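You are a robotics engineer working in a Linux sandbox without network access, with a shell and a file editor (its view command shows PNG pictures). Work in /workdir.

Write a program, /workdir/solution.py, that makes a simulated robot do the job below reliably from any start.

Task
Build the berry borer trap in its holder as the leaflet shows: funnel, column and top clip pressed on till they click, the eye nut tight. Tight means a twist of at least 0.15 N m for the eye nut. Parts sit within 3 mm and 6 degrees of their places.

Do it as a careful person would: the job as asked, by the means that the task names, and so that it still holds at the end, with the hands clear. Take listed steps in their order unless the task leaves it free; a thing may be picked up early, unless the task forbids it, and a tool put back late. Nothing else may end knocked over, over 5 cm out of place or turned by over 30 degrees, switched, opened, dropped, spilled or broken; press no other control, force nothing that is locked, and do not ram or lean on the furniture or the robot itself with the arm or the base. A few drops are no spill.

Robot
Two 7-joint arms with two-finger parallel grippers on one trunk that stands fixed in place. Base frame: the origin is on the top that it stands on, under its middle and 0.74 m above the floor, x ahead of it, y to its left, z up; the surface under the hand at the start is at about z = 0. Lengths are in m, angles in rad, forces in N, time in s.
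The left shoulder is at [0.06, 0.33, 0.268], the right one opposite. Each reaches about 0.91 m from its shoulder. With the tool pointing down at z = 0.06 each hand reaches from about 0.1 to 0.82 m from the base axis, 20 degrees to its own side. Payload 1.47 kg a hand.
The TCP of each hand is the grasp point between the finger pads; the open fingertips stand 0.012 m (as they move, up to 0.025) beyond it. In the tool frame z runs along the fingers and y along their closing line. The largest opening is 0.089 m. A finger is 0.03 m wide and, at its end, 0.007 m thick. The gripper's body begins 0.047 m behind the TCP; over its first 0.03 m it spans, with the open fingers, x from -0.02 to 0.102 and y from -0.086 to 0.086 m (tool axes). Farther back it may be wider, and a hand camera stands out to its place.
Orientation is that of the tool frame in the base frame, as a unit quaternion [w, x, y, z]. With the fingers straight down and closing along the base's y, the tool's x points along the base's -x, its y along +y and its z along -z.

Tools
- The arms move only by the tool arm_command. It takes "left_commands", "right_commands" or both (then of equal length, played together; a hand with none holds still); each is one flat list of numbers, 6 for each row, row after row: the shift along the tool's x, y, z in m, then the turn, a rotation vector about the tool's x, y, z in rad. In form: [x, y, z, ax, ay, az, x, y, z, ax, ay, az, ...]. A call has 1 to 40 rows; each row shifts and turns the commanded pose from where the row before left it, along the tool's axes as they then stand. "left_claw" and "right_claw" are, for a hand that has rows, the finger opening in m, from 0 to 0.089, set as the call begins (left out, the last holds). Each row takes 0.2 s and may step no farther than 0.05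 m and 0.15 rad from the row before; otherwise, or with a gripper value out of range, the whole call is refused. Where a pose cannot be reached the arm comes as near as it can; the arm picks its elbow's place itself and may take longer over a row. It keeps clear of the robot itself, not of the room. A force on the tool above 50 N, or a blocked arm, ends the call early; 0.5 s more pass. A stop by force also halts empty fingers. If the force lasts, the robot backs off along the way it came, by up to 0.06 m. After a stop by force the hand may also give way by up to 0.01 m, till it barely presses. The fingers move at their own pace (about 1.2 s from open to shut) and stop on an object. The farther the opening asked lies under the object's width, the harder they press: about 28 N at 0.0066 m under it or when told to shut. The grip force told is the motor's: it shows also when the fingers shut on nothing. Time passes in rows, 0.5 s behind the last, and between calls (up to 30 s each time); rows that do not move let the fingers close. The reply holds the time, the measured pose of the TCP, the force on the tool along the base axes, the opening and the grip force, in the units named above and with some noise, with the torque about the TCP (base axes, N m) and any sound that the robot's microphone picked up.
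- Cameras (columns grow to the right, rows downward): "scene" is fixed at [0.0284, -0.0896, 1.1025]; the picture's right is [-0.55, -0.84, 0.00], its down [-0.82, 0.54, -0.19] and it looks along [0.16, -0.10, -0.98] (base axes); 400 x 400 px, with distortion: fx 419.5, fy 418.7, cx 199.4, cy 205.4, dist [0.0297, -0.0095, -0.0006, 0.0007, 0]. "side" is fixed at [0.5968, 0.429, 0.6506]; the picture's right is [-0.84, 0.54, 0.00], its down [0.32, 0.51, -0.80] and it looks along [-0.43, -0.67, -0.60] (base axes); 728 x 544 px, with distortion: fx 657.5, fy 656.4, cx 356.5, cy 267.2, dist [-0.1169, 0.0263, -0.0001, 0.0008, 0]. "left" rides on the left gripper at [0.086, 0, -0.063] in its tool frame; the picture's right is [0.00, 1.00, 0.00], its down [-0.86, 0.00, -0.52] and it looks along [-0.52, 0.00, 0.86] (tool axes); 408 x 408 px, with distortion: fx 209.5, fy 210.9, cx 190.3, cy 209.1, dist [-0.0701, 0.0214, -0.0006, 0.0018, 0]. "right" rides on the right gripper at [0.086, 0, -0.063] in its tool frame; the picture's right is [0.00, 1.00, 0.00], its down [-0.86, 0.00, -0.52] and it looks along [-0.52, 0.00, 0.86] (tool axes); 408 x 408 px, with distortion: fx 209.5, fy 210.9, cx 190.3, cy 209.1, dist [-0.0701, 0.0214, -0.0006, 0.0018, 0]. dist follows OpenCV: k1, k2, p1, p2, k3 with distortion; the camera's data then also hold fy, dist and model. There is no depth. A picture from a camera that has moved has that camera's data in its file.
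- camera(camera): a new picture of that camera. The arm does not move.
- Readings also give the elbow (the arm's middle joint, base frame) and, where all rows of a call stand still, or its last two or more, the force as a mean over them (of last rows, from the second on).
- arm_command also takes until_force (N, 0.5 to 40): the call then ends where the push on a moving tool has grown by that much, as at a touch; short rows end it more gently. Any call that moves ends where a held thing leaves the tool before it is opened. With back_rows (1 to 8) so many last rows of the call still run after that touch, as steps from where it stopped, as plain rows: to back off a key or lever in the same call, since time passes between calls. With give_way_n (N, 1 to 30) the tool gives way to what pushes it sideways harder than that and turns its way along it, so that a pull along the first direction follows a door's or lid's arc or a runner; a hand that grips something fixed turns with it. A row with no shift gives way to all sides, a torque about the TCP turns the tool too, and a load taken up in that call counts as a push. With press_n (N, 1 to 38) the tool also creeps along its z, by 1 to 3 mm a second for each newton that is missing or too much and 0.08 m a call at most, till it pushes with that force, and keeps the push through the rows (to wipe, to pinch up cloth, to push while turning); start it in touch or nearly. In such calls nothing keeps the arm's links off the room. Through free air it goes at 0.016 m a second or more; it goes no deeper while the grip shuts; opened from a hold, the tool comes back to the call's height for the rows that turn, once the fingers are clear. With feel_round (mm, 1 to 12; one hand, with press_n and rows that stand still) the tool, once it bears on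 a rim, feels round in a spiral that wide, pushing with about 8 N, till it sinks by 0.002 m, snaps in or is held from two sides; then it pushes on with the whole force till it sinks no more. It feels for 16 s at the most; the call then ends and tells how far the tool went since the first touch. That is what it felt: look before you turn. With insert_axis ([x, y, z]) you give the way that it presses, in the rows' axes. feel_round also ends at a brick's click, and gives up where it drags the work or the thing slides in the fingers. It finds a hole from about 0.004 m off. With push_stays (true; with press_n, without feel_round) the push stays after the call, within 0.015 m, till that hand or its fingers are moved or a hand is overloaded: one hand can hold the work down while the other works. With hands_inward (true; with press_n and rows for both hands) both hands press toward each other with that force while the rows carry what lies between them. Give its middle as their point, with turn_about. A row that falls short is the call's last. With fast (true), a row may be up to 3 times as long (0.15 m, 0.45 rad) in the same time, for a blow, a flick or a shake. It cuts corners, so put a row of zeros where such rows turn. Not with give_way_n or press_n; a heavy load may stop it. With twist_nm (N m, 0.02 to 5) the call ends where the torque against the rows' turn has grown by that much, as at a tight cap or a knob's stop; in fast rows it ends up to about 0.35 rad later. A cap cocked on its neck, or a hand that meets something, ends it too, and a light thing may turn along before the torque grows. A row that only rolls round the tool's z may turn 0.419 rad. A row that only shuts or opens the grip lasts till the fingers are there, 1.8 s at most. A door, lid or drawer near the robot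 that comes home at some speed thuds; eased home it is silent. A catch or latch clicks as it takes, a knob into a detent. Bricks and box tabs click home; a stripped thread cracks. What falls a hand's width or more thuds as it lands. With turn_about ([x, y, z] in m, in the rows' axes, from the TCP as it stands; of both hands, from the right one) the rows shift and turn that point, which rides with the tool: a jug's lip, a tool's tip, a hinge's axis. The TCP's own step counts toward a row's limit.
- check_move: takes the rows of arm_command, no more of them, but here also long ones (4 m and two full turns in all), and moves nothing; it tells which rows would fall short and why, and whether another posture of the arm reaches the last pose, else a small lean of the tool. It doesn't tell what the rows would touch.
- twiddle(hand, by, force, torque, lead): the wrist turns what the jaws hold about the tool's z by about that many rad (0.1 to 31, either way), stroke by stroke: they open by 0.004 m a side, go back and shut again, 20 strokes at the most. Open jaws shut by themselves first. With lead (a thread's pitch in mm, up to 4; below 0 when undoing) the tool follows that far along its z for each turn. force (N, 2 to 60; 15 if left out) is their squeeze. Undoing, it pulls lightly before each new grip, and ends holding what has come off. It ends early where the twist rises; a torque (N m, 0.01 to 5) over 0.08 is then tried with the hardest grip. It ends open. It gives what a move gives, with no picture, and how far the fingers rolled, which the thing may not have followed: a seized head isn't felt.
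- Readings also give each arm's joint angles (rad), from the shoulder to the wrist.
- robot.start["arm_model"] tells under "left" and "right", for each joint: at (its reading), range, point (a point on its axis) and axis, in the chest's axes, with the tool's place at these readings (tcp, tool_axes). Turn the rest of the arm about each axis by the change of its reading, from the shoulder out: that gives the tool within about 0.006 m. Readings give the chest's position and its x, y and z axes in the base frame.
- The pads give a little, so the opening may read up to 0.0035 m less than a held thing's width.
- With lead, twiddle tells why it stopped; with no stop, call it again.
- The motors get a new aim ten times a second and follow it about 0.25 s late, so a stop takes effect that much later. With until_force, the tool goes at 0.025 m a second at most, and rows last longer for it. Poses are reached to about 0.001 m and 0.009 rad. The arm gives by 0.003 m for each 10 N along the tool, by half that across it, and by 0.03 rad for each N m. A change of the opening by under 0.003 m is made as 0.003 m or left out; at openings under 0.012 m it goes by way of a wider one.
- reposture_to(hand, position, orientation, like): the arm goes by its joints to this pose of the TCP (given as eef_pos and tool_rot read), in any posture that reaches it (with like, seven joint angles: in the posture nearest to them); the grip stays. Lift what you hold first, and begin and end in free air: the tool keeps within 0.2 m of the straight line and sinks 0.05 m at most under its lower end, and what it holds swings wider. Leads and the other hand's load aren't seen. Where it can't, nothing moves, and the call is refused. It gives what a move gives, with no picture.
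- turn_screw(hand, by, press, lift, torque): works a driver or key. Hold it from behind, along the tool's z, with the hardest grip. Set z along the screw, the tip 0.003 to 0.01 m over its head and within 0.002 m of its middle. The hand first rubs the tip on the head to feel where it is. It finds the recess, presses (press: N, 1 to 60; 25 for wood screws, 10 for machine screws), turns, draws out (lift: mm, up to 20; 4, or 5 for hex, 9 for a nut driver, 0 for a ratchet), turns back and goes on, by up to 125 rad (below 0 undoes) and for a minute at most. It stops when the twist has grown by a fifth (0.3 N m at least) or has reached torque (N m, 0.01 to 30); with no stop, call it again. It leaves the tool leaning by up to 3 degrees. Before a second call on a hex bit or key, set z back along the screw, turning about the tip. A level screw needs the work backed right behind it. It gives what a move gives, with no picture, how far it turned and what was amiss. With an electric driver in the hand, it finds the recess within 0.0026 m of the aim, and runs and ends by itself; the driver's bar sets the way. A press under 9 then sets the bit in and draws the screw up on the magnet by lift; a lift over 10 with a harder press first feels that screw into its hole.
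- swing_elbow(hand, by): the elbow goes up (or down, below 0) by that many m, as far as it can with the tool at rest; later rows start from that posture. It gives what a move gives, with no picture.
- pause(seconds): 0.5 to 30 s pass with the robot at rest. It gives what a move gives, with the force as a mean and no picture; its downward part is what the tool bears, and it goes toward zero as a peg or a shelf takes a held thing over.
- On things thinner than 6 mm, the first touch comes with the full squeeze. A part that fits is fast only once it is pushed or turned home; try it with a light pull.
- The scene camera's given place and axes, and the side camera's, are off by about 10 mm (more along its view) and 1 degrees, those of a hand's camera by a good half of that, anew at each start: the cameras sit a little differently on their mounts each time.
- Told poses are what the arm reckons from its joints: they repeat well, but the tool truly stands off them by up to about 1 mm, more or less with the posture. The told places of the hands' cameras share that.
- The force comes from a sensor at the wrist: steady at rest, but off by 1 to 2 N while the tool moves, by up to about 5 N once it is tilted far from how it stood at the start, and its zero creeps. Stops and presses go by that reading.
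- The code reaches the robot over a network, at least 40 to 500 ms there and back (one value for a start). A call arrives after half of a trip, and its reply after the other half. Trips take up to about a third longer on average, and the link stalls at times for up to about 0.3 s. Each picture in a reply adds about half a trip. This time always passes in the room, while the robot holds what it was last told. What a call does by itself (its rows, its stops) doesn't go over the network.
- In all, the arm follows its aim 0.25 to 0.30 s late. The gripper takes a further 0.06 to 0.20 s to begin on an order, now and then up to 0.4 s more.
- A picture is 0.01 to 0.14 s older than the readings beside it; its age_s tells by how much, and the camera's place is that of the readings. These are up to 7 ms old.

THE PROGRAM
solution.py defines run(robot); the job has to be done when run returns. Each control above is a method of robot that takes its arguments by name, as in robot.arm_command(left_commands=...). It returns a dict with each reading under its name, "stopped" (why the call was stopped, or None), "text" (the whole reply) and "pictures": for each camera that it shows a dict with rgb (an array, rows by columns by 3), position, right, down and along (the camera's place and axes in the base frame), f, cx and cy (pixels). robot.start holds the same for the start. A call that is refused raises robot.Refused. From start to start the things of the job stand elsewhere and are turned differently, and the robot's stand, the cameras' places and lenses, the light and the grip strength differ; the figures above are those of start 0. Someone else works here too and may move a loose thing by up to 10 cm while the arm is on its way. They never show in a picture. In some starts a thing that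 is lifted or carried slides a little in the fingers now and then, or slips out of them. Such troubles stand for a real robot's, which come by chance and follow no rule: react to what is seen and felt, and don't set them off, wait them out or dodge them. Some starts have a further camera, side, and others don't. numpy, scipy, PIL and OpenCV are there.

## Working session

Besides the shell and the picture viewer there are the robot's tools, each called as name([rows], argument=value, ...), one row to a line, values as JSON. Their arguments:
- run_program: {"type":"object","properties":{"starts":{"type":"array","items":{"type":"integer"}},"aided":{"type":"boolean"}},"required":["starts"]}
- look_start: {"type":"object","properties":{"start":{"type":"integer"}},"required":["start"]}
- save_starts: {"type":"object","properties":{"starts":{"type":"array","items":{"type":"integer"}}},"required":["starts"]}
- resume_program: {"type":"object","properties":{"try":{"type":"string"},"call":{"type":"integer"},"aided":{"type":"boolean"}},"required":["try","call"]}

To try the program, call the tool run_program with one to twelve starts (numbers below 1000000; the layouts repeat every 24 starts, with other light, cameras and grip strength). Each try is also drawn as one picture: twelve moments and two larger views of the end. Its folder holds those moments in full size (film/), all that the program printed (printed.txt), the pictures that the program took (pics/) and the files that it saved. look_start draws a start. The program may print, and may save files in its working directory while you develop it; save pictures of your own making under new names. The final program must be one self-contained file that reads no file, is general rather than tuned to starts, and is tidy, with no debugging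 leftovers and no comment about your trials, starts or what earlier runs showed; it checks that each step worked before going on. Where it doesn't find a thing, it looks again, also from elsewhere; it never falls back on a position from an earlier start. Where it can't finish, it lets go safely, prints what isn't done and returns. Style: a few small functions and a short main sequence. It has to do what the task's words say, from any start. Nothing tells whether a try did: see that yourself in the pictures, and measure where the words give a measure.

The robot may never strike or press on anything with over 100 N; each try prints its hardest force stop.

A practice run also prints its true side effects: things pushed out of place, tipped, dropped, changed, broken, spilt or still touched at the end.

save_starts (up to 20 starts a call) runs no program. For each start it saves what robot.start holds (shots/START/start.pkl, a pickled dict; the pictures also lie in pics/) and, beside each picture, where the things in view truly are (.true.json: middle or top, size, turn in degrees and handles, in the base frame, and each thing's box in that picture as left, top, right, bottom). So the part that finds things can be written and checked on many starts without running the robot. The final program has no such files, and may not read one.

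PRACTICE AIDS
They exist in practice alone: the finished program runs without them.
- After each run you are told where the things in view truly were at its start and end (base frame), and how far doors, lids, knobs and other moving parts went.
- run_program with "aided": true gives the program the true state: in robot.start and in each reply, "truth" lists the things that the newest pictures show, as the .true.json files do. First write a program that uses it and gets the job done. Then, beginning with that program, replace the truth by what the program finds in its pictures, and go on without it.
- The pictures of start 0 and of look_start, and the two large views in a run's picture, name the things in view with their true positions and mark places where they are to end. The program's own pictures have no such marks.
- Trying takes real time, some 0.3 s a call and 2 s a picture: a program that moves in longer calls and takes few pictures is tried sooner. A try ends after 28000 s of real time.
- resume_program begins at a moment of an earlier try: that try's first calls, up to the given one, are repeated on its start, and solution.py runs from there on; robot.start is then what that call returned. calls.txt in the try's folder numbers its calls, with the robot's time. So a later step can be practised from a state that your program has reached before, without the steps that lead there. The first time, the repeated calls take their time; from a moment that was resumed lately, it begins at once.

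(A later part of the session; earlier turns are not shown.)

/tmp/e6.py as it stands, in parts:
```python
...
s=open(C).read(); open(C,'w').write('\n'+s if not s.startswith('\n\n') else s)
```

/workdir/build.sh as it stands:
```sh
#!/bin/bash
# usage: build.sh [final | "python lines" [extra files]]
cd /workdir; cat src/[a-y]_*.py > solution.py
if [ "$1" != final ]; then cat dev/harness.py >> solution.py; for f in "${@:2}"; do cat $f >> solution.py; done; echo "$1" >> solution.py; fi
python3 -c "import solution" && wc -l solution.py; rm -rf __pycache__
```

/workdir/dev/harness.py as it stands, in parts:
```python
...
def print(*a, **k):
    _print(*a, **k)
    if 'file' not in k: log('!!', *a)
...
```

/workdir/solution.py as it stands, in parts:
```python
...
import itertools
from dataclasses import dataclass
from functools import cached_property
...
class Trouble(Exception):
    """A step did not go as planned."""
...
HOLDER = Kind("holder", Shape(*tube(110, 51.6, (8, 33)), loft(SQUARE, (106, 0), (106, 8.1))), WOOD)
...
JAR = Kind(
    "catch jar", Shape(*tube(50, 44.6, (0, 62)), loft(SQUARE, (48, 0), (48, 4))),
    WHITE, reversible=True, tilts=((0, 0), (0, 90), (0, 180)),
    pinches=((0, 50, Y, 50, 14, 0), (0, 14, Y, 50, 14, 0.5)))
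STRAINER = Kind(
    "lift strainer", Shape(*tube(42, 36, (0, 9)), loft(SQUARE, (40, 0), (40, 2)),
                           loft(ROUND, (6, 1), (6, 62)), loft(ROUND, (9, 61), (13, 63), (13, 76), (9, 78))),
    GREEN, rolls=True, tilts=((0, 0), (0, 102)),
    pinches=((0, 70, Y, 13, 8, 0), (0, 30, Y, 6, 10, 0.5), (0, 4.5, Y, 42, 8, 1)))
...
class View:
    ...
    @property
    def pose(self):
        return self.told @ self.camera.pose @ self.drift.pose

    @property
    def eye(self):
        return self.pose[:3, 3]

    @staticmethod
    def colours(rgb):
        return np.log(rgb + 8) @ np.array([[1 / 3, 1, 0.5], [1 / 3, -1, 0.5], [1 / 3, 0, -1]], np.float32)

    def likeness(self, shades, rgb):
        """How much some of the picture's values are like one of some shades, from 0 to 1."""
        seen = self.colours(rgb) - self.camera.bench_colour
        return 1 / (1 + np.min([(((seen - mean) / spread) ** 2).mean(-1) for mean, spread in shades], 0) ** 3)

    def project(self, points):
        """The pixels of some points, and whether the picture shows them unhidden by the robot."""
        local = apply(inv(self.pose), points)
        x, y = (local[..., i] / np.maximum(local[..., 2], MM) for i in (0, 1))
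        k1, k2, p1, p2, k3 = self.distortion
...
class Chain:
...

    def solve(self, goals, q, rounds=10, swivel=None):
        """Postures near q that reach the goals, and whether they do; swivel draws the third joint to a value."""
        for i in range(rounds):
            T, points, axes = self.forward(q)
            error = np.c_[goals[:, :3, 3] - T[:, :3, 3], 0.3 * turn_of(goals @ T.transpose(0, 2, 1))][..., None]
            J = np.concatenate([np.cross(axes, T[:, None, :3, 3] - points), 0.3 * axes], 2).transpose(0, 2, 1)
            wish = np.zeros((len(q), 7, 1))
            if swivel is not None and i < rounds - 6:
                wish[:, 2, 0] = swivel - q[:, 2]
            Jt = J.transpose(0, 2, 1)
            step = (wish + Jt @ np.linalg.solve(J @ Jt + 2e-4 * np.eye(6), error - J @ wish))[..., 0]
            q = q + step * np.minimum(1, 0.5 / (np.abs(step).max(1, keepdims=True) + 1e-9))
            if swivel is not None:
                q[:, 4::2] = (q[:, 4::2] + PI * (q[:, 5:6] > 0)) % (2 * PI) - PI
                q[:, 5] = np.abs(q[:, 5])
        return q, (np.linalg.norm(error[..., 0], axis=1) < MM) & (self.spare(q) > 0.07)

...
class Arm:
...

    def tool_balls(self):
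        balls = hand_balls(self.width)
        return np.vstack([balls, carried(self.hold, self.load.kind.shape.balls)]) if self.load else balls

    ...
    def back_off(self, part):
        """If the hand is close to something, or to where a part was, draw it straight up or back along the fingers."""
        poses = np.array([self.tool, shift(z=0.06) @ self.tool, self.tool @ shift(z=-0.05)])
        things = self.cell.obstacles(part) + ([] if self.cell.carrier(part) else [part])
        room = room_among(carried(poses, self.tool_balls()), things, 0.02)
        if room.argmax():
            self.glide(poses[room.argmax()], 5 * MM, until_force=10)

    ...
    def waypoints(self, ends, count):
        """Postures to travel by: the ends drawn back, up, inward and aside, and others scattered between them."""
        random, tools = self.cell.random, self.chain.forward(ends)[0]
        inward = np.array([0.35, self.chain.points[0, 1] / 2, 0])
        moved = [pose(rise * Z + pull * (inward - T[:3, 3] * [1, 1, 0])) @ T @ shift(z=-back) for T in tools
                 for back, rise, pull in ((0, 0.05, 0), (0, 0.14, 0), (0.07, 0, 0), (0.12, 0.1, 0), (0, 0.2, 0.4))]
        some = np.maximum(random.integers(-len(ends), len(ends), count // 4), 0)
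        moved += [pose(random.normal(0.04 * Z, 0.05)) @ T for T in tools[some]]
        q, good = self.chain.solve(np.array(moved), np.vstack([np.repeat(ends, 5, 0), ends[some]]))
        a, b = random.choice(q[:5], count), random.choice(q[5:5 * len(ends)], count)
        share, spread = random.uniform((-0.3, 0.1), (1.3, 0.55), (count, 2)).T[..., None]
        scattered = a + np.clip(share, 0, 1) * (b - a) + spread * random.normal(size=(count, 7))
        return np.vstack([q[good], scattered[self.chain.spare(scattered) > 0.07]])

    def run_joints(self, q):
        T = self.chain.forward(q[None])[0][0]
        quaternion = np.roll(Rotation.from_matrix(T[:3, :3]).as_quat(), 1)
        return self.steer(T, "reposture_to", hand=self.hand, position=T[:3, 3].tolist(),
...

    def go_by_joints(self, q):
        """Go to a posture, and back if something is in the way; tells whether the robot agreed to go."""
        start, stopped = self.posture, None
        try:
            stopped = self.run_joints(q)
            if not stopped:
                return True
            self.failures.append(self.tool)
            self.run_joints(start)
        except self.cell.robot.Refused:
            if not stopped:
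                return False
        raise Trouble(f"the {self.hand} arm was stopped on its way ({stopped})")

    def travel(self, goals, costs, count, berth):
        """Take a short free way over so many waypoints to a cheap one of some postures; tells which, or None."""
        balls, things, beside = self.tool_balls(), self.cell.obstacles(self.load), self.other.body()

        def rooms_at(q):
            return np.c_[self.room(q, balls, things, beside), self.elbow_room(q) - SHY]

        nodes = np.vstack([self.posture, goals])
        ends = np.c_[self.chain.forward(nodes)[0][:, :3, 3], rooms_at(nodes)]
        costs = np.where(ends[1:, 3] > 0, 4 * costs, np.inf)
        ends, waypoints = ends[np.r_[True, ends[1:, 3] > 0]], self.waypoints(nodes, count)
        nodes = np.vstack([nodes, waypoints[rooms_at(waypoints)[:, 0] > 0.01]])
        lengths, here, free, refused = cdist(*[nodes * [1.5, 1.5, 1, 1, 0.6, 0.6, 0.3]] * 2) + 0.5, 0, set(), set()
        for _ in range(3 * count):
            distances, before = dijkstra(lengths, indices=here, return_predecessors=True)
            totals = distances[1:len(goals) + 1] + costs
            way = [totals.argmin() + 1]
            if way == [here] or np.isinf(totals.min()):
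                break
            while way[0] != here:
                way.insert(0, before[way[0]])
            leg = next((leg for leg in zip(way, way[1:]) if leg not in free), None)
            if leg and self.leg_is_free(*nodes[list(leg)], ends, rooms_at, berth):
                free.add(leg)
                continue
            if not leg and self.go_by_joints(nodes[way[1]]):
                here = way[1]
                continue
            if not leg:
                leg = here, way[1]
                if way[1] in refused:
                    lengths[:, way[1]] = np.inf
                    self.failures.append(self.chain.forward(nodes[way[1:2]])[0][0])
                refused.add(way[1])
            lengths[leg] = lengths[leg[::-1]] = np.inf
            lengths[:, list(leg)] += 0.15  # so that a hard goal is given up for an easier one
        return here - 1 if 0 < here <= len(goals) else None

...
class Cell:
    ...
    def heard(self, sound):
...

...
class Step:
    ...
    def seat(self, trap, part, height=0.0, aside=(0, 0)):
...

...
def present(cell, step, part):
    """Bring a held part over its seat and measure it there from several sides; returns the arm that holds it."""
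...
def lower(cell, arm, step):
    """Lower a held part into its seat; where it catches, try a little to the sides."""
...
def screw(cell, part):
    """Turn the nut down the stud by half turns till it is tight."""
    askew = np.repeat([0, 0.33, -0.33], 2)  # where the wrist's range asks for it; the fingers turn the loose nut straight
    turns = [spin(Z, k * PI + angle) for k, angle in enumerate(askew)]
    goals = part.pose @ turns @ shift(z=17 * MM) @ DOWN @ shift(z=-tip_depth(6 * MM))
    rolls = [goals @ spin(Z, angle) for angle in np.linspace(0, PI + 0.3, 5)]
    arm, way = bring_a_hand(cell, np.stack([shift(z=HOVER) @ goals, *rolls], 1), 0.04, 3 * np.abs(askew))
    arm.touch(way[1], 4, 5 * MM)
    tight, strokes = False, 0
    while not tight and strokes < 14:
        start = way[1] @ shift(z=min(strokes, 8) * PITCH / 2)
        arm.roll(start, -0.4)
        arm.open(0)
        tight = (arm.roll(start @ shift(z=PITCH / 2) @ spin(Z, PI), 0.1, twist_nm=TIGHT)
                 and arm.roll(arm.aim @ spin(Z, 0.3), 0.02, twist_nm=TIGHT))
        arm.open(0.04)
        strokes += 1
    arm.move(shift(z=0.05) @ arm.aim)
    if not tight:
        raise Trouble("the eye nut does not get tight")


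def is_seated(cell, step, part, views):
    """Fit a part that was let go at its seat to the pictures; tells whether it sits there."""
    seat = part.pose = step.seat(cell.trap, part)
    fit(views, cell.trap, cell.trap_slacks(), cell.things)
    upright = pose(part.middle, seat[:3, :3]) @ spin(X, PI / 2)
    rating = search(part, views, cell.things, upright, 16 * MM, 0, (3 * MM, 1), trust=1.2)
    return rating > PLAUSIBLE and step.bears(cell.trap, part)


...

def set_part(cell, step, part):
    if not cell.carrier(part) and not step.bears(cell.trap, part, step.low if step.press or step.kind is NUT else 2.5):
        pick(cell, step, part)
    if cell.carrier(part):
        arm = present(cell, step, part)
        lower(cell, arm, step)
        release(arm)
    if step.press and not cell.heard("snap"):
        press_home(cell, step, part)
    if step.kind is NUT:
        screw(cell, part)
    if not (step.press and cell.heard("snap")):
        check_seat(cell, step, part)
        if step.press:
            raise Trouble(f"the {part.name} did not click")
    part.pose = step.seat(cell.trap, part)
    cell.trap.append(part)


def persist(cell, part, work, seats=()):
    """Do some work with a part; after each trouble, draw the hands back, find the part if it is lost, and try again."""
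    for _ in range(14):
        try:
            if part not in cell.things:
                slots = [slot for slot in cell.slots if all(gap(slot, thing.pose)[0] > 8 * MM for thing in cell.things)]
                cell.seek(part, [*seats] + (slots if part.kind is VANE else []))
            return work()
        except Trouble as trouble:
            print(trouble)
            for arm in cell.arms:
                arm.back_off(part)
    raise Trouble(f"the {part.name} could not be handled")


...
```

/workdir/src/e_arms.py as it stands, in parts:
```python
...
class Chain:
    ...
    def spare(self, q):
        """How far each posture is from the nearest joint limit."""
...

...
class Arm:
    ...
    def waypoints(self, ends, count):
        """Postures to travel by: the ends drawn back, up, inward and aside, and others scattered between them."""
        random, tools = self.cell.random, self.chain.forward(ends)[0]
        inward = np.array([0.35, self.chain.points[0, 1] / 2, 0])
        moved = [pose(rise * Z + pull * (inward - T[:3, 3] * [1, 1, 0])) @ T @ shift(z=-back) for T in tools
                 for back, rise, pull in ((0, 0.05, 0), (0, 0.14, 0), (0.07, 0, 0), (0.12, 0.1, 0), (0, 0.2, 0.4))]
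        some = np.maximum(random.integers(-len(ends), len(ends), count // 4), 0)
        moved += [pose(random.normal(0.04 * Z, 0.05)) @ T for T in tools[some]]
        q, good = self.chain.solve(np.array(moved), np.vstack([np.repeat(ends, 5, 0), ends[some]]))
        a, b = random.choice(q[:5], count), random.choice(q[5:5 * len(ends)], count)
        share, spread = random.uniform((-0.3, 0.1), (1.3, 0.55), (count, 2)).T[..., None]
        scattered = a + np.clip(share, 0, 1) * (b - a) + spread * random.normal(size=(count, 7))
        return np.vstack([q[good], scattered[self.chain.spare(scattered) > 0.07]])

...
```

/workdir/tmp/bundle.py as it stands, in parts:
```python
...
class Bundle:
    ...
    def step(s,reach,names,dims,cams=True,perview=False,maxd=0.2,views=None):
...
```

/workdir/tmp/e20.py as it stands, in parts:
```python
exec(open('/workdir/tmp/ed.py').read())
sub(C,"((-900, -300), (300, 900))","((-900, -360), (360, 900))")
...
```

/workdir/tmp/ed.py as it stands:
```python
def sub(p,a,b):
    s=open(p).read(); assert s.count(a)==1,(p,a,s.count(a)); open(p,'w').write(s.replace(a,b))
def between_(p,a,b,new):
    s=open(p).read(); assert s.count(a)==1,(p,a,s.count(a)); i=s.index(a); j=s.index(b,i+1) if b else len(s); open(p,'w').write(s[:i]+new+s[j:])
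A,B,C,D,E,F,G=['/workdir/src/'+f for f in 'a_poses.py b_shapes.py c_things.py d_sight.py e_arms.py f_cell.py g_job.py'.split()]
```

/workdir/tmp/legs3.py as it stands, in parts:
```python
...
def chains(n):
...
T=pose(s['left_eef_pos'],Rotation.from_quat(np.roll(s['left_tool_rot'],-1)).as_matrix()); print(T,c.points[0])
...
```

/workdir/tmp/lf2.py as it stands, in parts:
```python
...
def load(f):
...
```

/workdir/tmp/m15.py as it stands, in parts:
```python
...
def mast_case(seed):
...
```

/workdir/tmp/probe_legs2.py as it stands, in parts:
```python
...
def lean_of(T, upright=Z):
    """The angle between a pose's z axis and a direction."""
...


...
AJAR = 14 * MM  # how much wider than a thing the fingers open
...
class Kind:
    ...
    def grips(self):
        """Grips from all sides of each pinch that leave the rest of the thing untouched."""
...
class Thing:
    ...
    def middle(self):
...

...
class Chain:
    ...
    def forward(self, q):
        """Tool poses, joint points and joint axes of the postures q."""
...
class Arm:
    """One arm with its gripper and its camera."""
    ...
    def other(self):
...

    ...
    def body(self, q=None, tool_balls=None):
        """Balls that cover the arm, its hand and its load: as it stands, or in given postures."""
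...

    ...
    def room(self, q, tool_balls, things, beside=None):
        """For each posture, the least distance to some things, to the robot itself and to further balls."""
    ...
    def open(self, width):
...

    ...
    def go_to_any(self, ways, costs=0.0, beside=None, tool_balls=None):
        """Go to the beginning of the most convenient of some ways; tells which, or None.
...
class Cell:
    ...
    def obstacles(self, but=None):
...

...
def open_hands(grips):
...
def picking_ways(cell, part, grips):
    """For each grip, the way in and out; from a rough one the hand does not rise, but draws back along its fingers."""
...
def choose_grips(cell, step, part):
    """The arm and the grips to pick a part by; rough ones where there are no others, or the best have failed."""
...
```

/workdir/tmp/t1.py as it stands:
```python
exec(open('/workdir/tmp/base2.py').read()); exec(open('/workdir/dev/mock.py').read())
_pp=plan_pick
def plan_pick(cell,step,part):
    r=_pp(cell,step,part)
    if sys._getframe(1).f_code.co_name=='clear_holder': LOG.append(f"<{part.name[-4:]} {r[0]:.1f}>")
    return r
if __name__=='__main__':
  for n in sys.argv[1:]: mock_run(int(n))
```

```bash
cd /workdir && cat > tmp/o3.py <<'E'
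exec(open('/workdir/tmp/legs3.py').read().split('rows=[]')[0])
R=np.load('/tmp/legs4.npy'); R=R[(R[:,3]>0.06)]; a,b=R[:,10:17],R[:,17:24]
R=R[(b[:,5]>0.15)&(b[:,3]>0.35)&(a[:,5]>0.15)]; a,b=R[:,10:17],R[:,17:24]; bad=(R[:,4]+R[:,5])>0
L=pickle.load(open('runs/067_start420/log.pkl','rb'))
a=np.vstack([a,[l[0] for l in L]]); b=np.vstack([b,[l[1] for l in L]]); bad=np.r_[bad,[l[2] is None or np.abs(l[2]-l[1])[[1,3,4,5,6]].max()>0.3 for l in L]]
c=chains(0)['right']; T,P,_=c.forward(b); lean=lean_of(T,-Z); z=T[:,2,3]; reach=np.linalg.norm(T[:,:3,3]-0.17*T[:,:3,2]-c.points[1],axis=1)
def table(x,xs,y,ys):
    print('      ',ys)
    for lo,hi in zip(xs,xs[1:]):
        print(f'{lo:5.2f}',' '.join(f"{bad[m].sum():3d}/{m.sum():<5d}" for l,h in zip(ys,ys[1:]) for m in [(x>=lo)&(x<hi)&(y>=l)&(y<h)]))
table(b[:,3],[.35,.5,.6,.7,.8,.9,1,1.2,1.5,2,2.5,2.8,3.2],b[:,5],[.15,.5,1,1.3,1.6,1.9,2.2,3.2])
k=(b[:,3]>1)&(b[:,1]>-0.9); lean,z,bad,b,a=lean[k],z[k],bad[k],b[k],a[k]
table(lean,[0,.5,.9,1.2,1.4,1.6,2,3.2],z,[0,.2,.3,.4,.5,.6,.7,1.2])
table(np.abs(b[:,4]),[0,.5,1,1.3,1.6,2,2.5,3.2],b[:,5],[.15,.5,1,1.3,1.6,1.9,2.2,3.2])
E
OMP_NUM_THREADS=1 timeout 100 python3 tmp/o3.py
```

```text
       [0.15, 0.5, 1, 1.3, 1.6, 1.9, 2.2, 3.2]
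 0.35   0/0       0/1       0/1       2/4       5/13      3/8       1/2    
 0.50   0/0       0/0       0/0       2/5       4/10      1/4       0/1    
 0.60   0/0       0/0       1/3       0/7       4/14      7/15      0/2    
 0.70   0/0       0/1       0/3       1/10      0/16      1/11      1/4    
 0.80   0/0       0/3       0/4       1/12      1/19      3/12      0/0    
 0.90   0/1       1/8       1/7       0/16      1/19      1/7       0/3    
 1.00   1/3       2/20      0/20      3/86      1/45      4/16      0/5    
 1.20   0/3       0/25      0/105     4/146     5/59      0/19      0/21   
 1.50   0/14      3/193     3/371     2/237     1/143     2/113     0/18   
 2.00   1/55      3/481     0/710     0/1424    1/1119    4/35      1/4    
 2.50   3/35      1/374     1/350     2/150     2/68      1/12      5/5    
 2.80   0/27      0/74      0/46      1/26      6/13      0/0       0/0    
       [0, 0.2, 0.3, 0.4, 0.5, 0.6, 0.7, 1.2]
 0.00   1/1511    1/1136    6/1963    2/508     0/93      0/8       0/0    
 0.50   0/213     1/328     5/134     0/46      4/44      1/28      1/7    
 0.90   2/27      3/101     1/46      0/15      0/11      1/8       1/7    
 1.20   0/37      2/80      1/47      0/15      0/5       0/2       2/12   
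 1.40   0/21      0/23      1/5       0/3       1/3       0/5       0/7    
 1.60   0/4       0/9       0/1       1/1       0/2       0/3       1/10   
 2.00   0/0       4/5       0/1       0/0       6/6       5/5       2/10   
       [0.15, 0.5, 1, 1.3, 1.6, 1.9, 2.2, 3.2]
 0.00   0/67      3/939     2/1441    4/1834    5/1220    3/131     0/33   
 0.50   1/30      1/109     2/88      3/109     0/102     4/47      0/8    
 1.00   0/10      1/34      0/21      0/60      2/38      0/7       0/4    
 1.30   0/7       0/39      0/24      1/12      4/16      0/1       0/1    
 1.60   0/10      1/27      0/13      0/10      0/3       1/1       4/5    
 2.00   2/6       2/15      0/7       2/10      2/4       3/3       2/2    
 2.50   1/5       0/2       0/0       0/1       0/0       0/0       0/0    
```

```bash
cd /workdir && cat runs/*/trace.txt | grep -o "heard[^|]*" | sort | uniq -c | sort -rn | head; grep -l "heard: .*pop" runs/*/trace.txt; grep -h "heard: .*pop" runs/*/trace.txt | cut -c1-200; cat tmp/m3.py | head -60
```

```text
    229 heard: snap
     11 heard: thud 
     10 heard: snap 
      6 heard: thud
      2 heard: pop
      1 heard: thud, thud
      1 heard: pop 
runs/026_start6/trace.txt
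runs/027_start6/trace.txt
runs/034_start136/trace.txt
227 arm_co R lower {'rows': '2:[0.9, 3.7, -4.6][-0.0, 0.6, 0.2]'} t346 p[263.1, -158.2, 203.8] w2.9 F[0.7, 2.1, 2.7] heard: pop
310 arm_co R after>lower {'rows': '2:[3.2, 2.3, -7.6][-0.7, 0.5, 1.1]'} t435 p[259.7, -166.8, 207.3] w2.9 F[0.7, 1.3, 4.5] heard: pop
125 repost L present>hand_over>go  t236 p[209.1, -149.1, 182.5] w33.5 F[0.7, 0.8, -0.4] heard: pop | stops so far: 1, the hardest at 77 N
import sys; sys.argv=['x']
exec(open('/workdir/tmp/hobench.py').read().split("if sys.argv[0].endswith('hobench")[0])
def attach(cell):
    global LOG,SL
    m=Mock(0); m.start=cell.state; LOG=[]; SL=dict(n=0,rng=np.random.default_rng(0))
    for a in cell.arms: h=a.hand; m.ch[h]=a.chain; m.q[h]=a.posture; m.w[h]=float(a.reading('width')); m.cmd[h]=m.T(h); a.failures=[]
    cell.robot=m; cell.state.update(m.reply())
    for a in cell.arms: a.aim=a.tool
if __name__=='__main__':
    cell,parts=load_snap('055_start420',1); s=[p for p in parts if p.kind is STRAINER][0]; s.pose=pose((-0.111,-0.012,0),124*DEG*Z)
    attach(cell)
    _print([a.chain.points[0] for a in cell.arms])
    c,arm,g=plan_rough_pick(cell,s); ways=picking_ways(s,g); _print(c,arm.hand,len(g))
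    q,tot=arm.reach(ways,open_hands(g),cell.obstacles(),g['cost']); _print(tot)
    q,tot=arm.reach(ways,open_hands(g),cell.obstacles(s),g['cost']); _print(tot,q.round(2), ways[:,1,:3,2].round(2), g['width'])
    topmap(cell,arm.body(q[:1])[0])
```

```bash
cd /workdir && cat > /tmp/e1.py <<'E'
exec(open('/workdir/tmp/ed.py').read())
sub(E,'''    def solve(self, goals, q, rounds=10, swivel=None):''','''    @staticmethod
    def strain(q):
        """How far each posture is among those that the robot may refuse, or swap for others."""
        return np.clip([-0.9 - q[:, 1], 1.1 - q[:, 3], np.minimum(np.abs(q[:, 4]), q[:, 5]) - 1.1], 0, 0.25).sum(0)

    def solve(self, goals, q, rounds=10, swivel=None):''')
between_(E,'    def go_by_joints(self, q):','    def travel(','''    def go_by_joints(self, q):
        """Go to a posture, and back if the arm is stopped or takes another one; tells whether it got there."""
        start, stopped = self.posture, None
        with suppress(self.cell.robot.Refused):
            stopped = self.run_joints(q)
            if not stopped and self.stands_like(q):
                return True
            self.failures.append(self.tool)
            stopped = self.run_joints(start) or stopped
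        if stopped or not self.stands_like(start):
            raise Trouble(f"the {self.hand} arm was stopped on its way ({stopped or 'by its posture'})")
        return False

''')
sub(E,'''    def tool_balls(self):''','''    def stands_like(self, q):
        """Whether the arm is in a posture, but for a swivel of its elbow."""
        return np.abs(self.posture - q)[1:].max() < 1.3

    def tool_balls(self):''')
sub(E,'''        lengths, here, free, refused = cdist(*[nodes * [1.5, 1.5, 1, 1, 0.6, 0.6, 0.3]] * 2) + 0.5, 0, set(), set()
''','''        lengths = cdist(*[nodes * [1.5, 1.5, 1, 1, 0.6, 0.6, 0.3]] * 2) + 0.5 + 12 * self.chain.strain(nodes)
        here, free, refused = 0, set(), set()
''')
sub(E,'''                here = way[1]
                continue
''','''                here = way[1]
                nodes[here], free = self.posture, {leg for leg in free if here not in leg}
                continue
''')
sub(A,'''from dataclasses import''','''from contextlib import suppress
from dataclasses import''')
sub(G,'''def set_part(cell, step, part):''','''def check_trap(cell):
    """Make sure that nothing that had clicked on has come off."""
    if cell.heard("pop"):
        cell.trap = [thing for thing in cell.trap if thing.kind in (HOLDER, JAR, STRAINER)]
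        raise Trouble("the trap has come apart")


def set_part(cell, step, part):''')
sub(G,'''        arm = present(cell, step, part)
        lower(''','''        arm = present(cell, step, part)
        check_trap(cell)
        lower(''')
sub(G,'''    part.pose = step.seat(cell.trap, part)
    cell.trap.append(part)''','''    check_trap(cell)
    part.pose = step.seat(cell.trap, part)
    cell.trap.append(part)''')
sub(G,'''                arm.back_off(part)
''','''                arm.back_off(part)
            check_trap(cell)
''')
sub(G,'''    askew = np.repeat([0, 0.33, -0.33], 2)  # where the wrist's range asks for it; the fingers turn the loose nut straight
''','''    askew = np.repeat([0, 0.33, -0.33], 2)  # if the wrist's range asks for it: the grip turns the loose nut straight
''')
E
python3 /tmp/e1.py && ./build.sh final && awk 'length>120' solution.py; export OMP_NUM_THREADS=1 OPENBLAS_NUM_THREADS=1; (timeout 400 python3 tmp/m15.py "[0,1,2,11,16]" > /tmp/m15a.txt &) ; timeout 400 python3 tmp/m15.py "[17,18,19,20,3]"; cat /tmp/m15a.txt
```

```text
1860 solution.py
17 catch jar [-0.11  0.03] 89s [could not be picked]x4 FAILED
18 lift strainer [-0.11  0.04] 118s [could not be picked]x4 FAILED
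19 eye nut [-0.13  0.04] 132s R [there is no way to put down]x4 FAILED
0 lift strainer [-0.11 -0.01] 94s [could not be picked]x4 FAILED
1 eye nut [-0.14 -0.01] 102s [could not be picked]x4 FAILED
2 lure vial [-0.05  0.06] 165s [could not be picked]x4 FAILED
```

```bash
cd /workdir && export OMP_NUM_THREADS=1 OPENBLAS_NUM_THREADS=1; cat > tmp/m16.py <<'E'
import sys; B=sys.argv[1:]; sys.argv=['x','[]']
exec(open('/workdir/tmp/m15.py').read())
_tr=Arm.travel
def tr(s,goals,costs,count,berth):
    t=time.time(); q0=s.posture; r0=SL['ref']; n0=s.cell.robot.reps; r=_tr(s,goals,costs,count,berth)
    if r is None or time.time()-t>2:
        rooms=s.room(goals,s.tool_balls(),s.cell.obstacles(s.load),s.other.body()); T=s.chain.forward(goals)[0]
        _print('  ',s.hand,count,r,f'{time.time()-t:.0f}s legs',s.cell.robot.reps-n0,'ref',SL['ref']-r0,'from',q0.round(1),'n',len(goals),goals[0].round(1),T[0,:3,3].round(2),T[0,:3,2].round(1),(rooms*1000).round()[:6])
    return r
Arm.travel=tr
if len(B)>1: exec(open(B[1]).read())
for seed in eval(B[0]):
    cell,step,part=mast_case(seed); arm,grips=choose_grips(cell,step,part); _print(seed,part.name,part.middle.round(2),arm.hand,len(grips),grips['rough'][0])
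    ways=picking_ways(cell,part,grips); arm.open(grips['width'].min()+AJAR)
    _print('  ->',arm.go_to_any(ways,grips['cost'],tool_balls=open_hands(grips)),flush=True)
E
(timeout 100 python3 tmp/m16.py "[0,1,2]" > /tmp/m15a.txt &) ; timeout 100 python3 tmp/m16.py "[17,18,11,20]"; cat /tmp/m15a.txt
```

```text
17 catch jar [-0.11  0.03  0.03] left 4 False
  -> None
18 lift strainer [-0.11  0.04  0.04] left 10 False
   left 45 None 0s legs 0 ref 0 from [ 1.1  0.3  0.   2.  -0.   0.8 -2.7] n 1 [ 2.7 -0.2  0.   2.9 -1.1  0.9 -0.7] [-0.13  0.1   0.09] [ 0.3 -0.7 -0.7] [29.]
   left 220 None 2s legs 0 ref 0 from [ 1.1  0.3  0.   2.  -0.   0.8 -2.7] n 1 [ 2.7 -0.2  0.   2.9 -1.1  0.9 -0.7] [-0.13  0.1   0.09] [ 0.3 -0.7 -0.7] [29.]
  -> None
11 catch jar [-0.02  0.1   0.03] right 6 False
  -> None
20 lure vial [-0.07  0.07  0.03] left 38 True
   left 45 None 1s legs 0 ref 0 from [ 0.8 -0.4  0.   2.9  2.2  1.  -1.2] n 6 [ 2.6 -0.3  0.   2.8 -0.8  0.9 -0.8] [-0.1   0.11  0.1 ] [ 0.4 -0.4 -0.8] [36. 26. 19. 18.  6.  5.]
   left 220 None 3s legs 0 ref 0 from [ 0.8 -0.4  0.   2.9  2.2  1.  -1.2] n 6 [ 2.6 -0.3  0.   2.8 -0.8  0.9 -0.8] [-0.1   0.11  0.1 ] [ 0.4 -0.4 -0.8] [36. 26. 19. 18.  6.  5.]
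  -> None
0 lift strainer [-0.11 -0.01  0.04] right 14 False
   right 45 None 1s legs 0 ref 0 from [-0.8  0.2  0.   2.6  0.8  1.4 -1.5] n 2 [ 2.8  0.4  0.   2.2 -0.8  1.4  2.7] [-0.18 -0.06  0.06] [ 0.7  0.5 -0.5] [21. 15.]
   right 220 None 3s legs 0 ref 0 from [-0.8  0.2  0.   2.6  0.8  1.4 -1.5] n 2 [ 2.8  0.4  0.   2.2 -0.8  1.4  2.7] [-0.18 -0.06  0.06] [ 0.7  0.5 -0.5] [21. 15.]
  -> None
1 eye nut [-0.14 -0.01  0.01] left 16 False
   left 45 None 0s legs 0 ref 0 from [ 1.3 -0.4  0.   2.6 -1.8  0.5  0.7] n 2 [ 2.7  0.4  0.   2.1 -0.8  1.3  2.7] [-0.2   0.04  0.07] [ 0.7 -0.4 -0.6] [27. 38.]
   left 220 None 3s legs 0 ref 0 from [ 1.3 -0.4  0.   2.6 -1.8  0.5  0.7] n 2 [ 2.7  0.4  0.   2.1 -0.8  1.3  2.7] [-0.2   0.04  0.07] [ 0.7 -0.4 -0.6] [27. 38.]
  -> None
```

```bash
cd /workdir && export OMP_NUM_THREADS=1 OPENBLAS_NUM_THREADS=1; cat > /tmp/w1.py <<'E'
_wp=Arm.waypoints
def wp(self,ends,count):
    q=_wp(self,ends,count); random=self.cell.random
    low,high=ends.min(0),ends.max(0); low[1:6],high[1:6]=(-0.9,-0.1,2.5,-0.4,0.9),(-0.2,0.1,2.95,0.4,1.6)
    tucked=random.uniform(low,high,(count//2,7))
    return np.vstack([q,tucked])
Arm.waypoints=wp
_lf=Arm.leg_is_free
E
(timeout 100 python3 tmp/m16.py "[0,1,2]" /tmp/w1.py > /tmp/m15a.txt &) ; timeout 100 python3 tmp/m16.py "[18,20,16,19]" /tmp/w1.py; sleep 3; cat /tmp/m15a.txt
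```

```text
18 lift strainer [-0.11  0.04  0.04] left 10 False
   left 45 None 0s legs 0 ref 0 from [ 1.1  0.3  0.   2.  -0.   0.8 -2.7] n 1 [ 2.7 -0.2  0.   2.9 -1.1  0.9 -0.7] [-0.13  0.1   0.09] [ 0.3 -0.7 -0.7] [29.]
   left 220 None 3s legs 0 ref 0 from [ 1.1  0.3  0.   2.  -0.   0.8 -2.7] n 1 [ 2.7 -0.2  0.   2.9 -1.1  0.9 -0.7] [-0.13  0.1   0.09] [ 0.3 -0.7 -0.7] [29.]
  -> None
20 lure vial [-0.07  0.07  0.03] left 38 True
   left 45 None 1s legs 0 ref 0 from [ 0.8 -0.4  0.   2.9  2.2  1.  -1.2] n 6 [ 2.6 -0.3  0.   2.8 -0.8  0.9 -0.8] [-0.1   0.11  0.1 ] [ 0.4 -0.4 -0.8] [36. 26. 19. 18.  6.  5.]
   left 220 None 3s legs 0 ref 0 from [ 0.8 -0.4  0.   2.9  2.2  1.  -1.2] n 6 [ 2.6 -0.3  0.   2.8 -0.8  0.9 -0.8] [-0.1   0.11  0.1 ] [ 0.4 -0.4 -0.8] [36. 26. 19. 18.  6.  5.]
  -> None
16 column [-0.09 -0.02  0.02] left 8 False
   left 45 None 1s legs 0 ref 0 from [ 1.1  0.5  0.1  1.4 -0.   1.2 -1.2] n 1 [ 2.8  0.3  0.   2.5 -1.1  1.2  2.8] [-0.15  0.05  0.06] [ 0.5 -0.7 -0.5] [16.]
   left 220 None 3s legs 0 ref 0 from [ 1.1  0.5  0.1  1.4 -0.   1.2 -1.2] n 1 [ 2.8  0.3  0.   2.5 -1.1  1.2  2.8] [-0.15  0.05  0.06] [ 0.5 -0.7 -0.5] [16.]
  -> None
19 eye nut [-0.13  0.04  0.01] left 47 True
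   left 45 None 1s legs 0 ref 0 from [ 0.5 -0.3  0.   2.9  2.   1.3 -2.7] n 3 [ 2.6 -0.2  0.   2.7 -0.9  0.8 -0.8] [-0.16  0.09  0.09] [ 0.3 -0.5 -0.8] [39. 27. 34.]
   left 220 None 3s legs 0 ref 0 from [ 0.5 -0.3  0.   2.9  2.   1.3 -2.7] n 3 [ 2.6 -0.2  0.   2.7 -0.9  0.8 -0.8] [-0.16  0.09  0.09] [ 0.3 -0.5 -0.8] [39. 27. 34.]
  -> None
0 lift strainer [-0.11 -0.01  0.04] right 14 False
   right 45 None 1s legs 0 ref 0 from [-0.8  0.2  0.   2.6  0.8  1.4 -1.5] n 2 [ 2.8  0.4  0.   2.2 -0.8  1.4  2.7] [-0.18 -0.06  0.06] [ 0.7  0.5 -0.5] [21. 15.]
   left 45 None 0s legs 0 ref 0 from [1.1 0.9 0.  1.  0.1 1.5 0.3] n 2 [-0.9 -0.9  0.4  1.8  0.4  2.2 -0.7] [0.25 0.28 0.5 ] [-0.  0. -1.] [20.  6.]
   right 220 None 4s legs 0 ref 0 from [-0.8  0.2  0.   2.6  0.8  1.4 -1.5] n 2 [ 2.8  0.4  0.   2.2 -0.8  1.4  2.7] [-0.18 -0.06  0.06] [ 0.7  0.5 -0.5] [21. 15.]
  -> None
1 eye nut [-0.14 -0.01  0.01] left 16 False
   left 45 None 1s legs 0 ref 0 from [ 1.3 -0.4  0.   2.6 -1.8  0.5  0.7] n 2 [ 2.7  0.4  0.   2.1 -0.8  1.3  2.7] [-0.2   0.04  0.07] [ 0.7 -0.4 -0.6] [27. 38.]
   left 220 None 2s legs 0 ref 0 from [ 1.3 -0.4  0.   2.6 -1.8  0.5  0.7] n 2 [ 2.7  0.4  0.   2.1 -0.8  1.3  2.7] [-0.2   0.04  0.07] [ 0.7 -0.4 -0.6] [27. 38.]
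  -> None
2 lure vial [-0.05  0.06  0.03] left 2 False
   left 45 None 1s legs 0 ref 0 from [ 0.7 -0.4  0.   2.7  1.8  0.8  2.6] n 1 [ 2.5 -0.3  0.   2.8 -0.6  1.  -0.8] [-0.09  0.09  0.11] [ 0.4 -0.3 -0.9] [23.]
   left 220 None 3s legs 0 ref 0 from [ 0.7 -0.4  0.   2.7  1.8  0.8  2.6] n 1 [ 2.5 -0.3  0.   2.8 -0.6  1.  -0.8] [-0.09  0.09  0.11] [ 0.4 -0.3 -0.9] [23.]
  -> None
```

```bash
cd /workdir && export OMP_NUM_THREADS=1 OPENBLAS_NUM_THREADS=1; cat /tmp/w1.py > /tmp/w2.py; cat >> /tmp/w2.py <<'E'
def tr2(s,goals,costs,count,berth):
    if goals[0,0]<2.3: return _tr(s,goals,costs,count,berth)
    if count<100: return None
    rng=np.random.default_rng(0); balls,things,beside=s.tool_balls(),s.cell.obstacles(s.load),s.other.body()
    for j1 in np.arange(1.2,2.9,0.2):
        q=rng.uniform((j1,-1.3,-0.1,2.0,-0.4,0.6,-3),(j1,-0.1,0.1,3.05,0.4,2.0,3),(1500,7))
        r=s.room(q,balls,things,beside); g=r>0.01
        _print(round(j1,1),g.mean().round(2),q[r.argmax()].round(1),r.max().round(3),np.percentile(q[g][:,[1,3,5]],[10,90],axis=0).T.round(1).tolist() if g.any() else '')
    return None
Arm.travel=tr2
E
(timeout 100 python3 tmp/m16.py "[0]" /tmp/w2.py > /tmp/m15a.txt &) ; timeout 100 python3 tmp/m16.py "[20]" /tmp/w2.py; sleep 2; cat /tmp/m15a.txt
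```

```text
20 lure vial [-0.07  0.07  0.03] left 38 True
1.2 0.28 [ 1.2 -0.3 -0.1  2.6  0.4  1.6  2.9] 0.05 [[-0.5, -0.2], [2.1, 2.8], [0.8, 1.9]]
1.4 0.21 [ 1.4 -0.2  0.1  2.2 -0.1  2.  -1.9] 0.05 [[-0.5, -0.2], [2.2, 2.8], [0.8, 1.9]]
1.6 0.15 [ 1.6 -0.3 -0.   2.3 -0.4  0.8 -2.5] 0.05 [[-0.4, -0.1], [2.1, 2.8], [0.7, 1.9]]
1.8 0.05 [ 1.8 -0.1 -0.   2.1  0.3  0.7 -0.8] 0.05 [[-0.4, -0.1], [2.1, 2.5], [0.7, 1.8]]
2.0 0.01 [ 2.  -0.3 -0.1  2.1 -0.3  1.9 -1.9] 0.025 [[-0.4, -0.3], [2.0, 3.0], [0.7, 1.8]]
2.2 0.01 [ 2.2 -0.3  0.1  2.8  0.2  1.3  1. ] 0.027 [[-0.4, -0.1], [2.7, 2.9], [1.0, 1.7]]
2.4 0.07 [ 2.4 -0.2  0.   2.8  0.1  1.3 -1.2] 0.043 [[-0.4, -0.1], [2.4, 2.9], [0.7, 1.8]]
2.6 0.16 [ 2.6 -0.3  0.   2.7 -0.1  0.9  0.5] 0.05 [[-0.4, -0.1], [2.1, 2.8], [0.8, 1.7]]
2.8 0.18 [ 2.8 -0.2 -0.1  2.1 -0.2  1.9  0.3] 0.05 [[-0.4, -0.1], [2.1, 2.8], [0.7, 1.8]]
  -> None
0 lift strainer [-0.11 -0.01  0.04] right 14 False
1.2 0.84 [ 1.2 -1.  -0.1  2.   0.3  1.9  0.6] 0.05 [[-1.2, -0.3], [2.1, 2.8], [0.7, 1.8]]
1.4 0.8 [ 1.4 -1.  -0.1  2.   0.4  1.4 -1.9] 0.05 [[-1.2, -0.3], [2.1, 2.9], [0.8, 1.8]]
1.6 0.66 [ 1.6 -1.   0.   2.1  0.2  0.9 -2. ] 0.05 [[-1.2, -0.4], [2.1, 2.9], [0.8, 1.8]]
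1.8 0.51 [ 1.8 -0.9 -0.   2.   0.4  0.8  1.1] 0.05 [[-1.2, -0.6], [2.1, 2.9], [0.8, 1.9]]
2.0 0.42 [ 2.  -1.1  0.   2.2 -0.1  1.2 -1.5] 0.05 [[-1.2, -0.7], [2.1, 2.9], [0.8, 1.8]]
2.2 0.45 [ 2.2 -0.9  0.   2.4 -0.4  1.8  2. ] 0.05 [[-1.3, -0.6], [2.1, 2.9], [0.8, 1.9]]
2.4 0.65 [ 2.4 -1.1  0.1  2.2 -0.   1.3  2.1] 0.05 [[-1.2, -0.4], [2.1, 2.9], [0.8, 1.8]]
2.6 0.85 [ 2.6 -0.2  0.1  2.5 -0.2  1.1 -2.9] 0.05 [[-1.2, -0.3], [2.1, 2.9], [0.7, 1.8]]
2.8 0.86 [ 2.8 -0.5  0.   2.5  0.4  1.4  2.5] 0.05 [[-1.2, -0.2], [2.1, 2.9], [0.7, 1.8]]
  -> None
```

```bash
cd /workdir && export OMP_NUM_THREADS=1 OPENBLAS_NUM_THREADS=1; rm -rf /tmp/srcx; cp -r src /tmp/srcx; cat > /tmp/e2.py <<'E'
exec(open('/workdir/tmp/ed.py').read()); E='/tmp/srcx/e_arms.py'
sub(E,'''        return np.vstack([q[good], scattered[self.chain.spare(scattered) > 0.07]])''','''        tucked = (a + random.random((count, 1)) * (b - a))[:count // 4]
        tucked[:, 1:6] = random.uniform((-0.9, 0, 2.2, 0, 1.0), (-0.3, 0, 2.8, 0, 1.7), (len(tucked), 5))
        return np.vstack([q[good], scattered[self.chain.spare(scattered) > 0.07], tucked])''')
sub(E,'''        lengths = cdist(*[nodes * [1.5, 1.5, 1, 1, 0.6, 0.6, 0.3]] * 2) + 0.5''','''        lengths = cdist(*[nodes * [1.5, 1.5, 1, 1, 0.6, 0.6, 0.3]] * 2)**(1.7 if count>100 else 1) + 0.5''')
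E
python3 /tmp/e2.py; grep -n "SRC" dev/*.py tmp/hobench.py | head -3; (SRC=/tmp/srcx timeout 100 python3 tmp/m16.py "[0,1,2]" > /tmp/m15a.txt 2>&1 &) ; SRC=/tmp/srcx timeout 100 python3 tmp/m16.py "[18,20,16,19]"; sleep 3; cat /tmp/m15a.txt
```

```text
18 lift strainer [-0.11  0.04  0.04] left 10 False
   left 45 None 0s legs 0 ref 0 from [ 1.1  0.3  0.   2.  -0.   0.8 -2.7] n 1 [ 2.7 -0.2  0.   2.9 -1.1  0.9 -0.7] [-0.13  0.1   0.09] [ 0.3 -0.7 -0.7] [29.]
   left 220 None 3s legs 0 ref 0 from [ 1.1  0.3  0.   2.  -0.   0.8 -2.7] n 1 [ 2.7 -0.2  0.   2.9 -1.1  0.9 -0.7] [-0.13  0.1   0.09] [ 0.3 -0.7 -0.7] [29.]
  -> None
20 lure vial [-0.07  0.07  0.03] left 38 True
   left 45 None 1s legs 0 ref 0 from [ 0.8 -0.4  0.   2.9  2.2  1.  -1.2] n 6 [ 2.6 -0.3  0.   2.8 -0.8  0.9 -0.8] [-0.1   0.11  0.1 ] [ 0.4 -0.4 -0.8] [36. 26. 19. 18.  6.  5.]
   left 220 None 3s legs 0 ref 0 from [ 0.8 -0.4  0.   2.9  2.2  1.  -1.2] n 6 [ 2.6 -0.3  0.   2.8 -0.8  0.9 -0.8] [-0.1   0.11  0.1 ] [ 0.4 -0.4 -0.8] [36. 26. 19. 18.  6.  5.]
  -> None
16 column [-0.09 -0.02  0.02] left 8 False
   left 45 None 1s legs 0 ref 0 from [ 1.1  0.5  0.1  1.4 -0.   1.2 -1.2] n 1 [ 2.8  0.3  0.   2.5 -1.1  1.2  2.8] [-0.15  0.05  0.06] [ 0.5 -0.7 -0.5] [16.]
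   left 220 None 3s legs 0 ref 0 from [ 1.1  0.5  0.1  1.4 -0.   1.2 -1.2] n 1 [ 2.8  0.3  0.   2.5 -1.1  1.2  2.8] [-0.15  0.05  0.06] [ 0.5 -0.7 -0.5] [16.]
  -> None
19 eye nut [-0.13  0.04  0.01] left 47 True
   left 45 None 1s legs 0 ref 0 from [ 0.5 -0.3  0.   2.9  2.   1.3 -2.7] n 3 [ 2.6 -0.2  0.   2.7 -0.9  0.8 -0.8] [-0.16  0.09  0.09] [ 0.3 -0.5 -0.8] [39. 27. 34.]
   left 220 None 4s legs 0 ref 0 from [ 0.5 -0.3  0.   2.9  2.   1.3 -2.7] n 3 [ 2.6 -0.2  0.   2.7 -0.9  0.8 -0.8] [-0.16  0.09  0.09] [ 0.3 -0.5 -0.8] [39. 27. 34.]
  -> None
0 lift strainer [-0.11 -0.01  0.04] right 14 False
   right 45 None 1s legs 0 ref 0 from [-0.8  0.2  0.   2.6  0.8  1.4 -1.5] n 2 [ 2.8  0.4  0.   2.2 -0.8  1.4  2.7] [-0.18 -0.06  0.06] [ 0.7  0.5 -0.5] [21. 15.]
   right 220 0 3s legs 6 ref 0 from [-0.8  0.2  0.   2.6  0.8  1.4 -1.5] n 2 [ 2.8  0.4  0.   2.2 -0.8  1.4  2.7] [-0.18 -0.06  0.06] [ 0.7  0.5 -0.5] [21. 15.]
  -> 5
1 eye nut [-0.14 -0.01  0.01] left 16 False
   left 45 None 0s legs 0 ref 0 from [ 1.3 -0.4  0.   2.6 -1.8  0.5  0.7] n 2 [ 2.7  0.4  0.   2.1 -0.8  1.3  2.7] [-0.2   0.04  0.07] [ 0.7 -0.4 -0.6] [27. 38.]
   left 220 None 3s legs 0 ref 0 from [ 1.3 -0.4  0.   2.6 -1.8  0.5  0.7] n 2 [ 2.7  0.4  0.   2.1 -0.8  1.3  2.7] [-0.2   0.04  0.07] [ 0.7 -0.4 -0.6] [27. 38.]
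  -> None
2 lure vial [-0.05  0.06  0.03] left 2 False
   left 45 None 0s legs 0 ref 0 from [ 0.7 -0.4  0.   2.7  1.8  0.8  2.6] n 1 [ 2.5 -0.3  0.   2.8 -0.6  1.  -0.8] [-0.09  0.09  0.11] [ 0.4 -0.3 -0.9] [23.]
   left 220 None 4s legs 0 ref 0 from [ 0.7 -0.4  0.   2.7  1.8  0.8  2.6] n 1 [ 2.5 -0.3  0.   2.8 -0.6  1.  -0.8] [-0.09  0.09  0.11] [ 0.4 -0.3 -0.9] [23.]
  -> None
```

```bash
cd /workdir && export OMP_NUM_THREADS=1 OPENBLAS_NUM_THREADS=1; cat > /tmp/e3.py <<'E'
exec(open('/workdir/tmp/ed.py').read())
sub(E,'''        return np.vstack([q[good], scattered[self.chain.spare(scattered) > 0.07]])''','''        tucked = (a + random.random((count, 1)) * (b - a))[:count // 4]
        tucked[:, 1:6] = random.uniform((-0.9, 0, 2.2, 0, 1.0), (-0.3, 0, 2.8, 0, 1.7), (len(tucked), 5))
        return np.vstack([q[good], scattered[self.chain.spare(scattered) > 0.07], tucked])''')
sub(E,'''"""Postures to travel by: the ends drawn back, up, inward and aside, and others scattered between them."""''','''"""Postures to travel by: the ends drawn back, up, inward and aside; scattered and tucked ones between them."""''')
sub(E,'''        lengths = cdist(*[nodes * [1.5, 1.5, 1, 1, 0.6, 0.6, 0.3]] * 2) + 0.5 + 12 * self.chain.strain(nodes)
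''','''        power = 1.7 if count > 100 else 1  # in a wide search, short legs are the likelier to be free
        lengths = cdist(*[nodes * [1.5, 1.5, 1, 1, 0.6, 0.6, 0.3]] * 2) ** power + 0.5 + 12 * self.chain.strain(nodes)
''')
E
python3 /tmp/e3.py; ./build.sh final; awk 'length>120' solution.py; (timeout 120 python3 tmp/fuzz.py "[260,261]" > /tmp/fz.txt 2>&1 &); timeout 120 python3 tmp/t1.py 12 | cut -c1-400; sleep 10; cut -c1-200 /tmp/fz.txt; cp -r src old/src_068; ./build.sh ""
```

```text
1863 solution.py
12 calls 317 reps 150 pics 104 sim 736 cpu 35 <vial 1.0> <vial 0.1> <clip 1.1> <clip 0.3>  jar:r15/15c0.5 iner:r15/15c0.9 nnel:r0/0c0.2 lumn:r30/60c1.0 vane:r0/0c0.7 vane:r0/0c0.7 vane:r0/0c0.6 vane:r15/15c0.8 vial:r15/15c0.7 clip:r0/0c0.7 roof:r0/0c0.4  nut:l5/105c3.6  nut:r31/0c0.7
ok 260 L20 [ 0.27 -0.23] 22s ref 2 0: L 1: R 2: L 3: R 4: R 5: R 6: R 7: R 8: R 9: R 10: R 11: L R
2013 solution.py
```

```bash
cd /workdir && export OMP_NUM_THREADS=1 OPENBLAS_NUM_THREADS=1; (SRC=old/src_068 nohup nice -n 19 timeout 2400 python3 tmp/mvbench.py "range(0,120)" > /tmp/mv_a.txt 2>&1 &)
```

```text
(no output)
```

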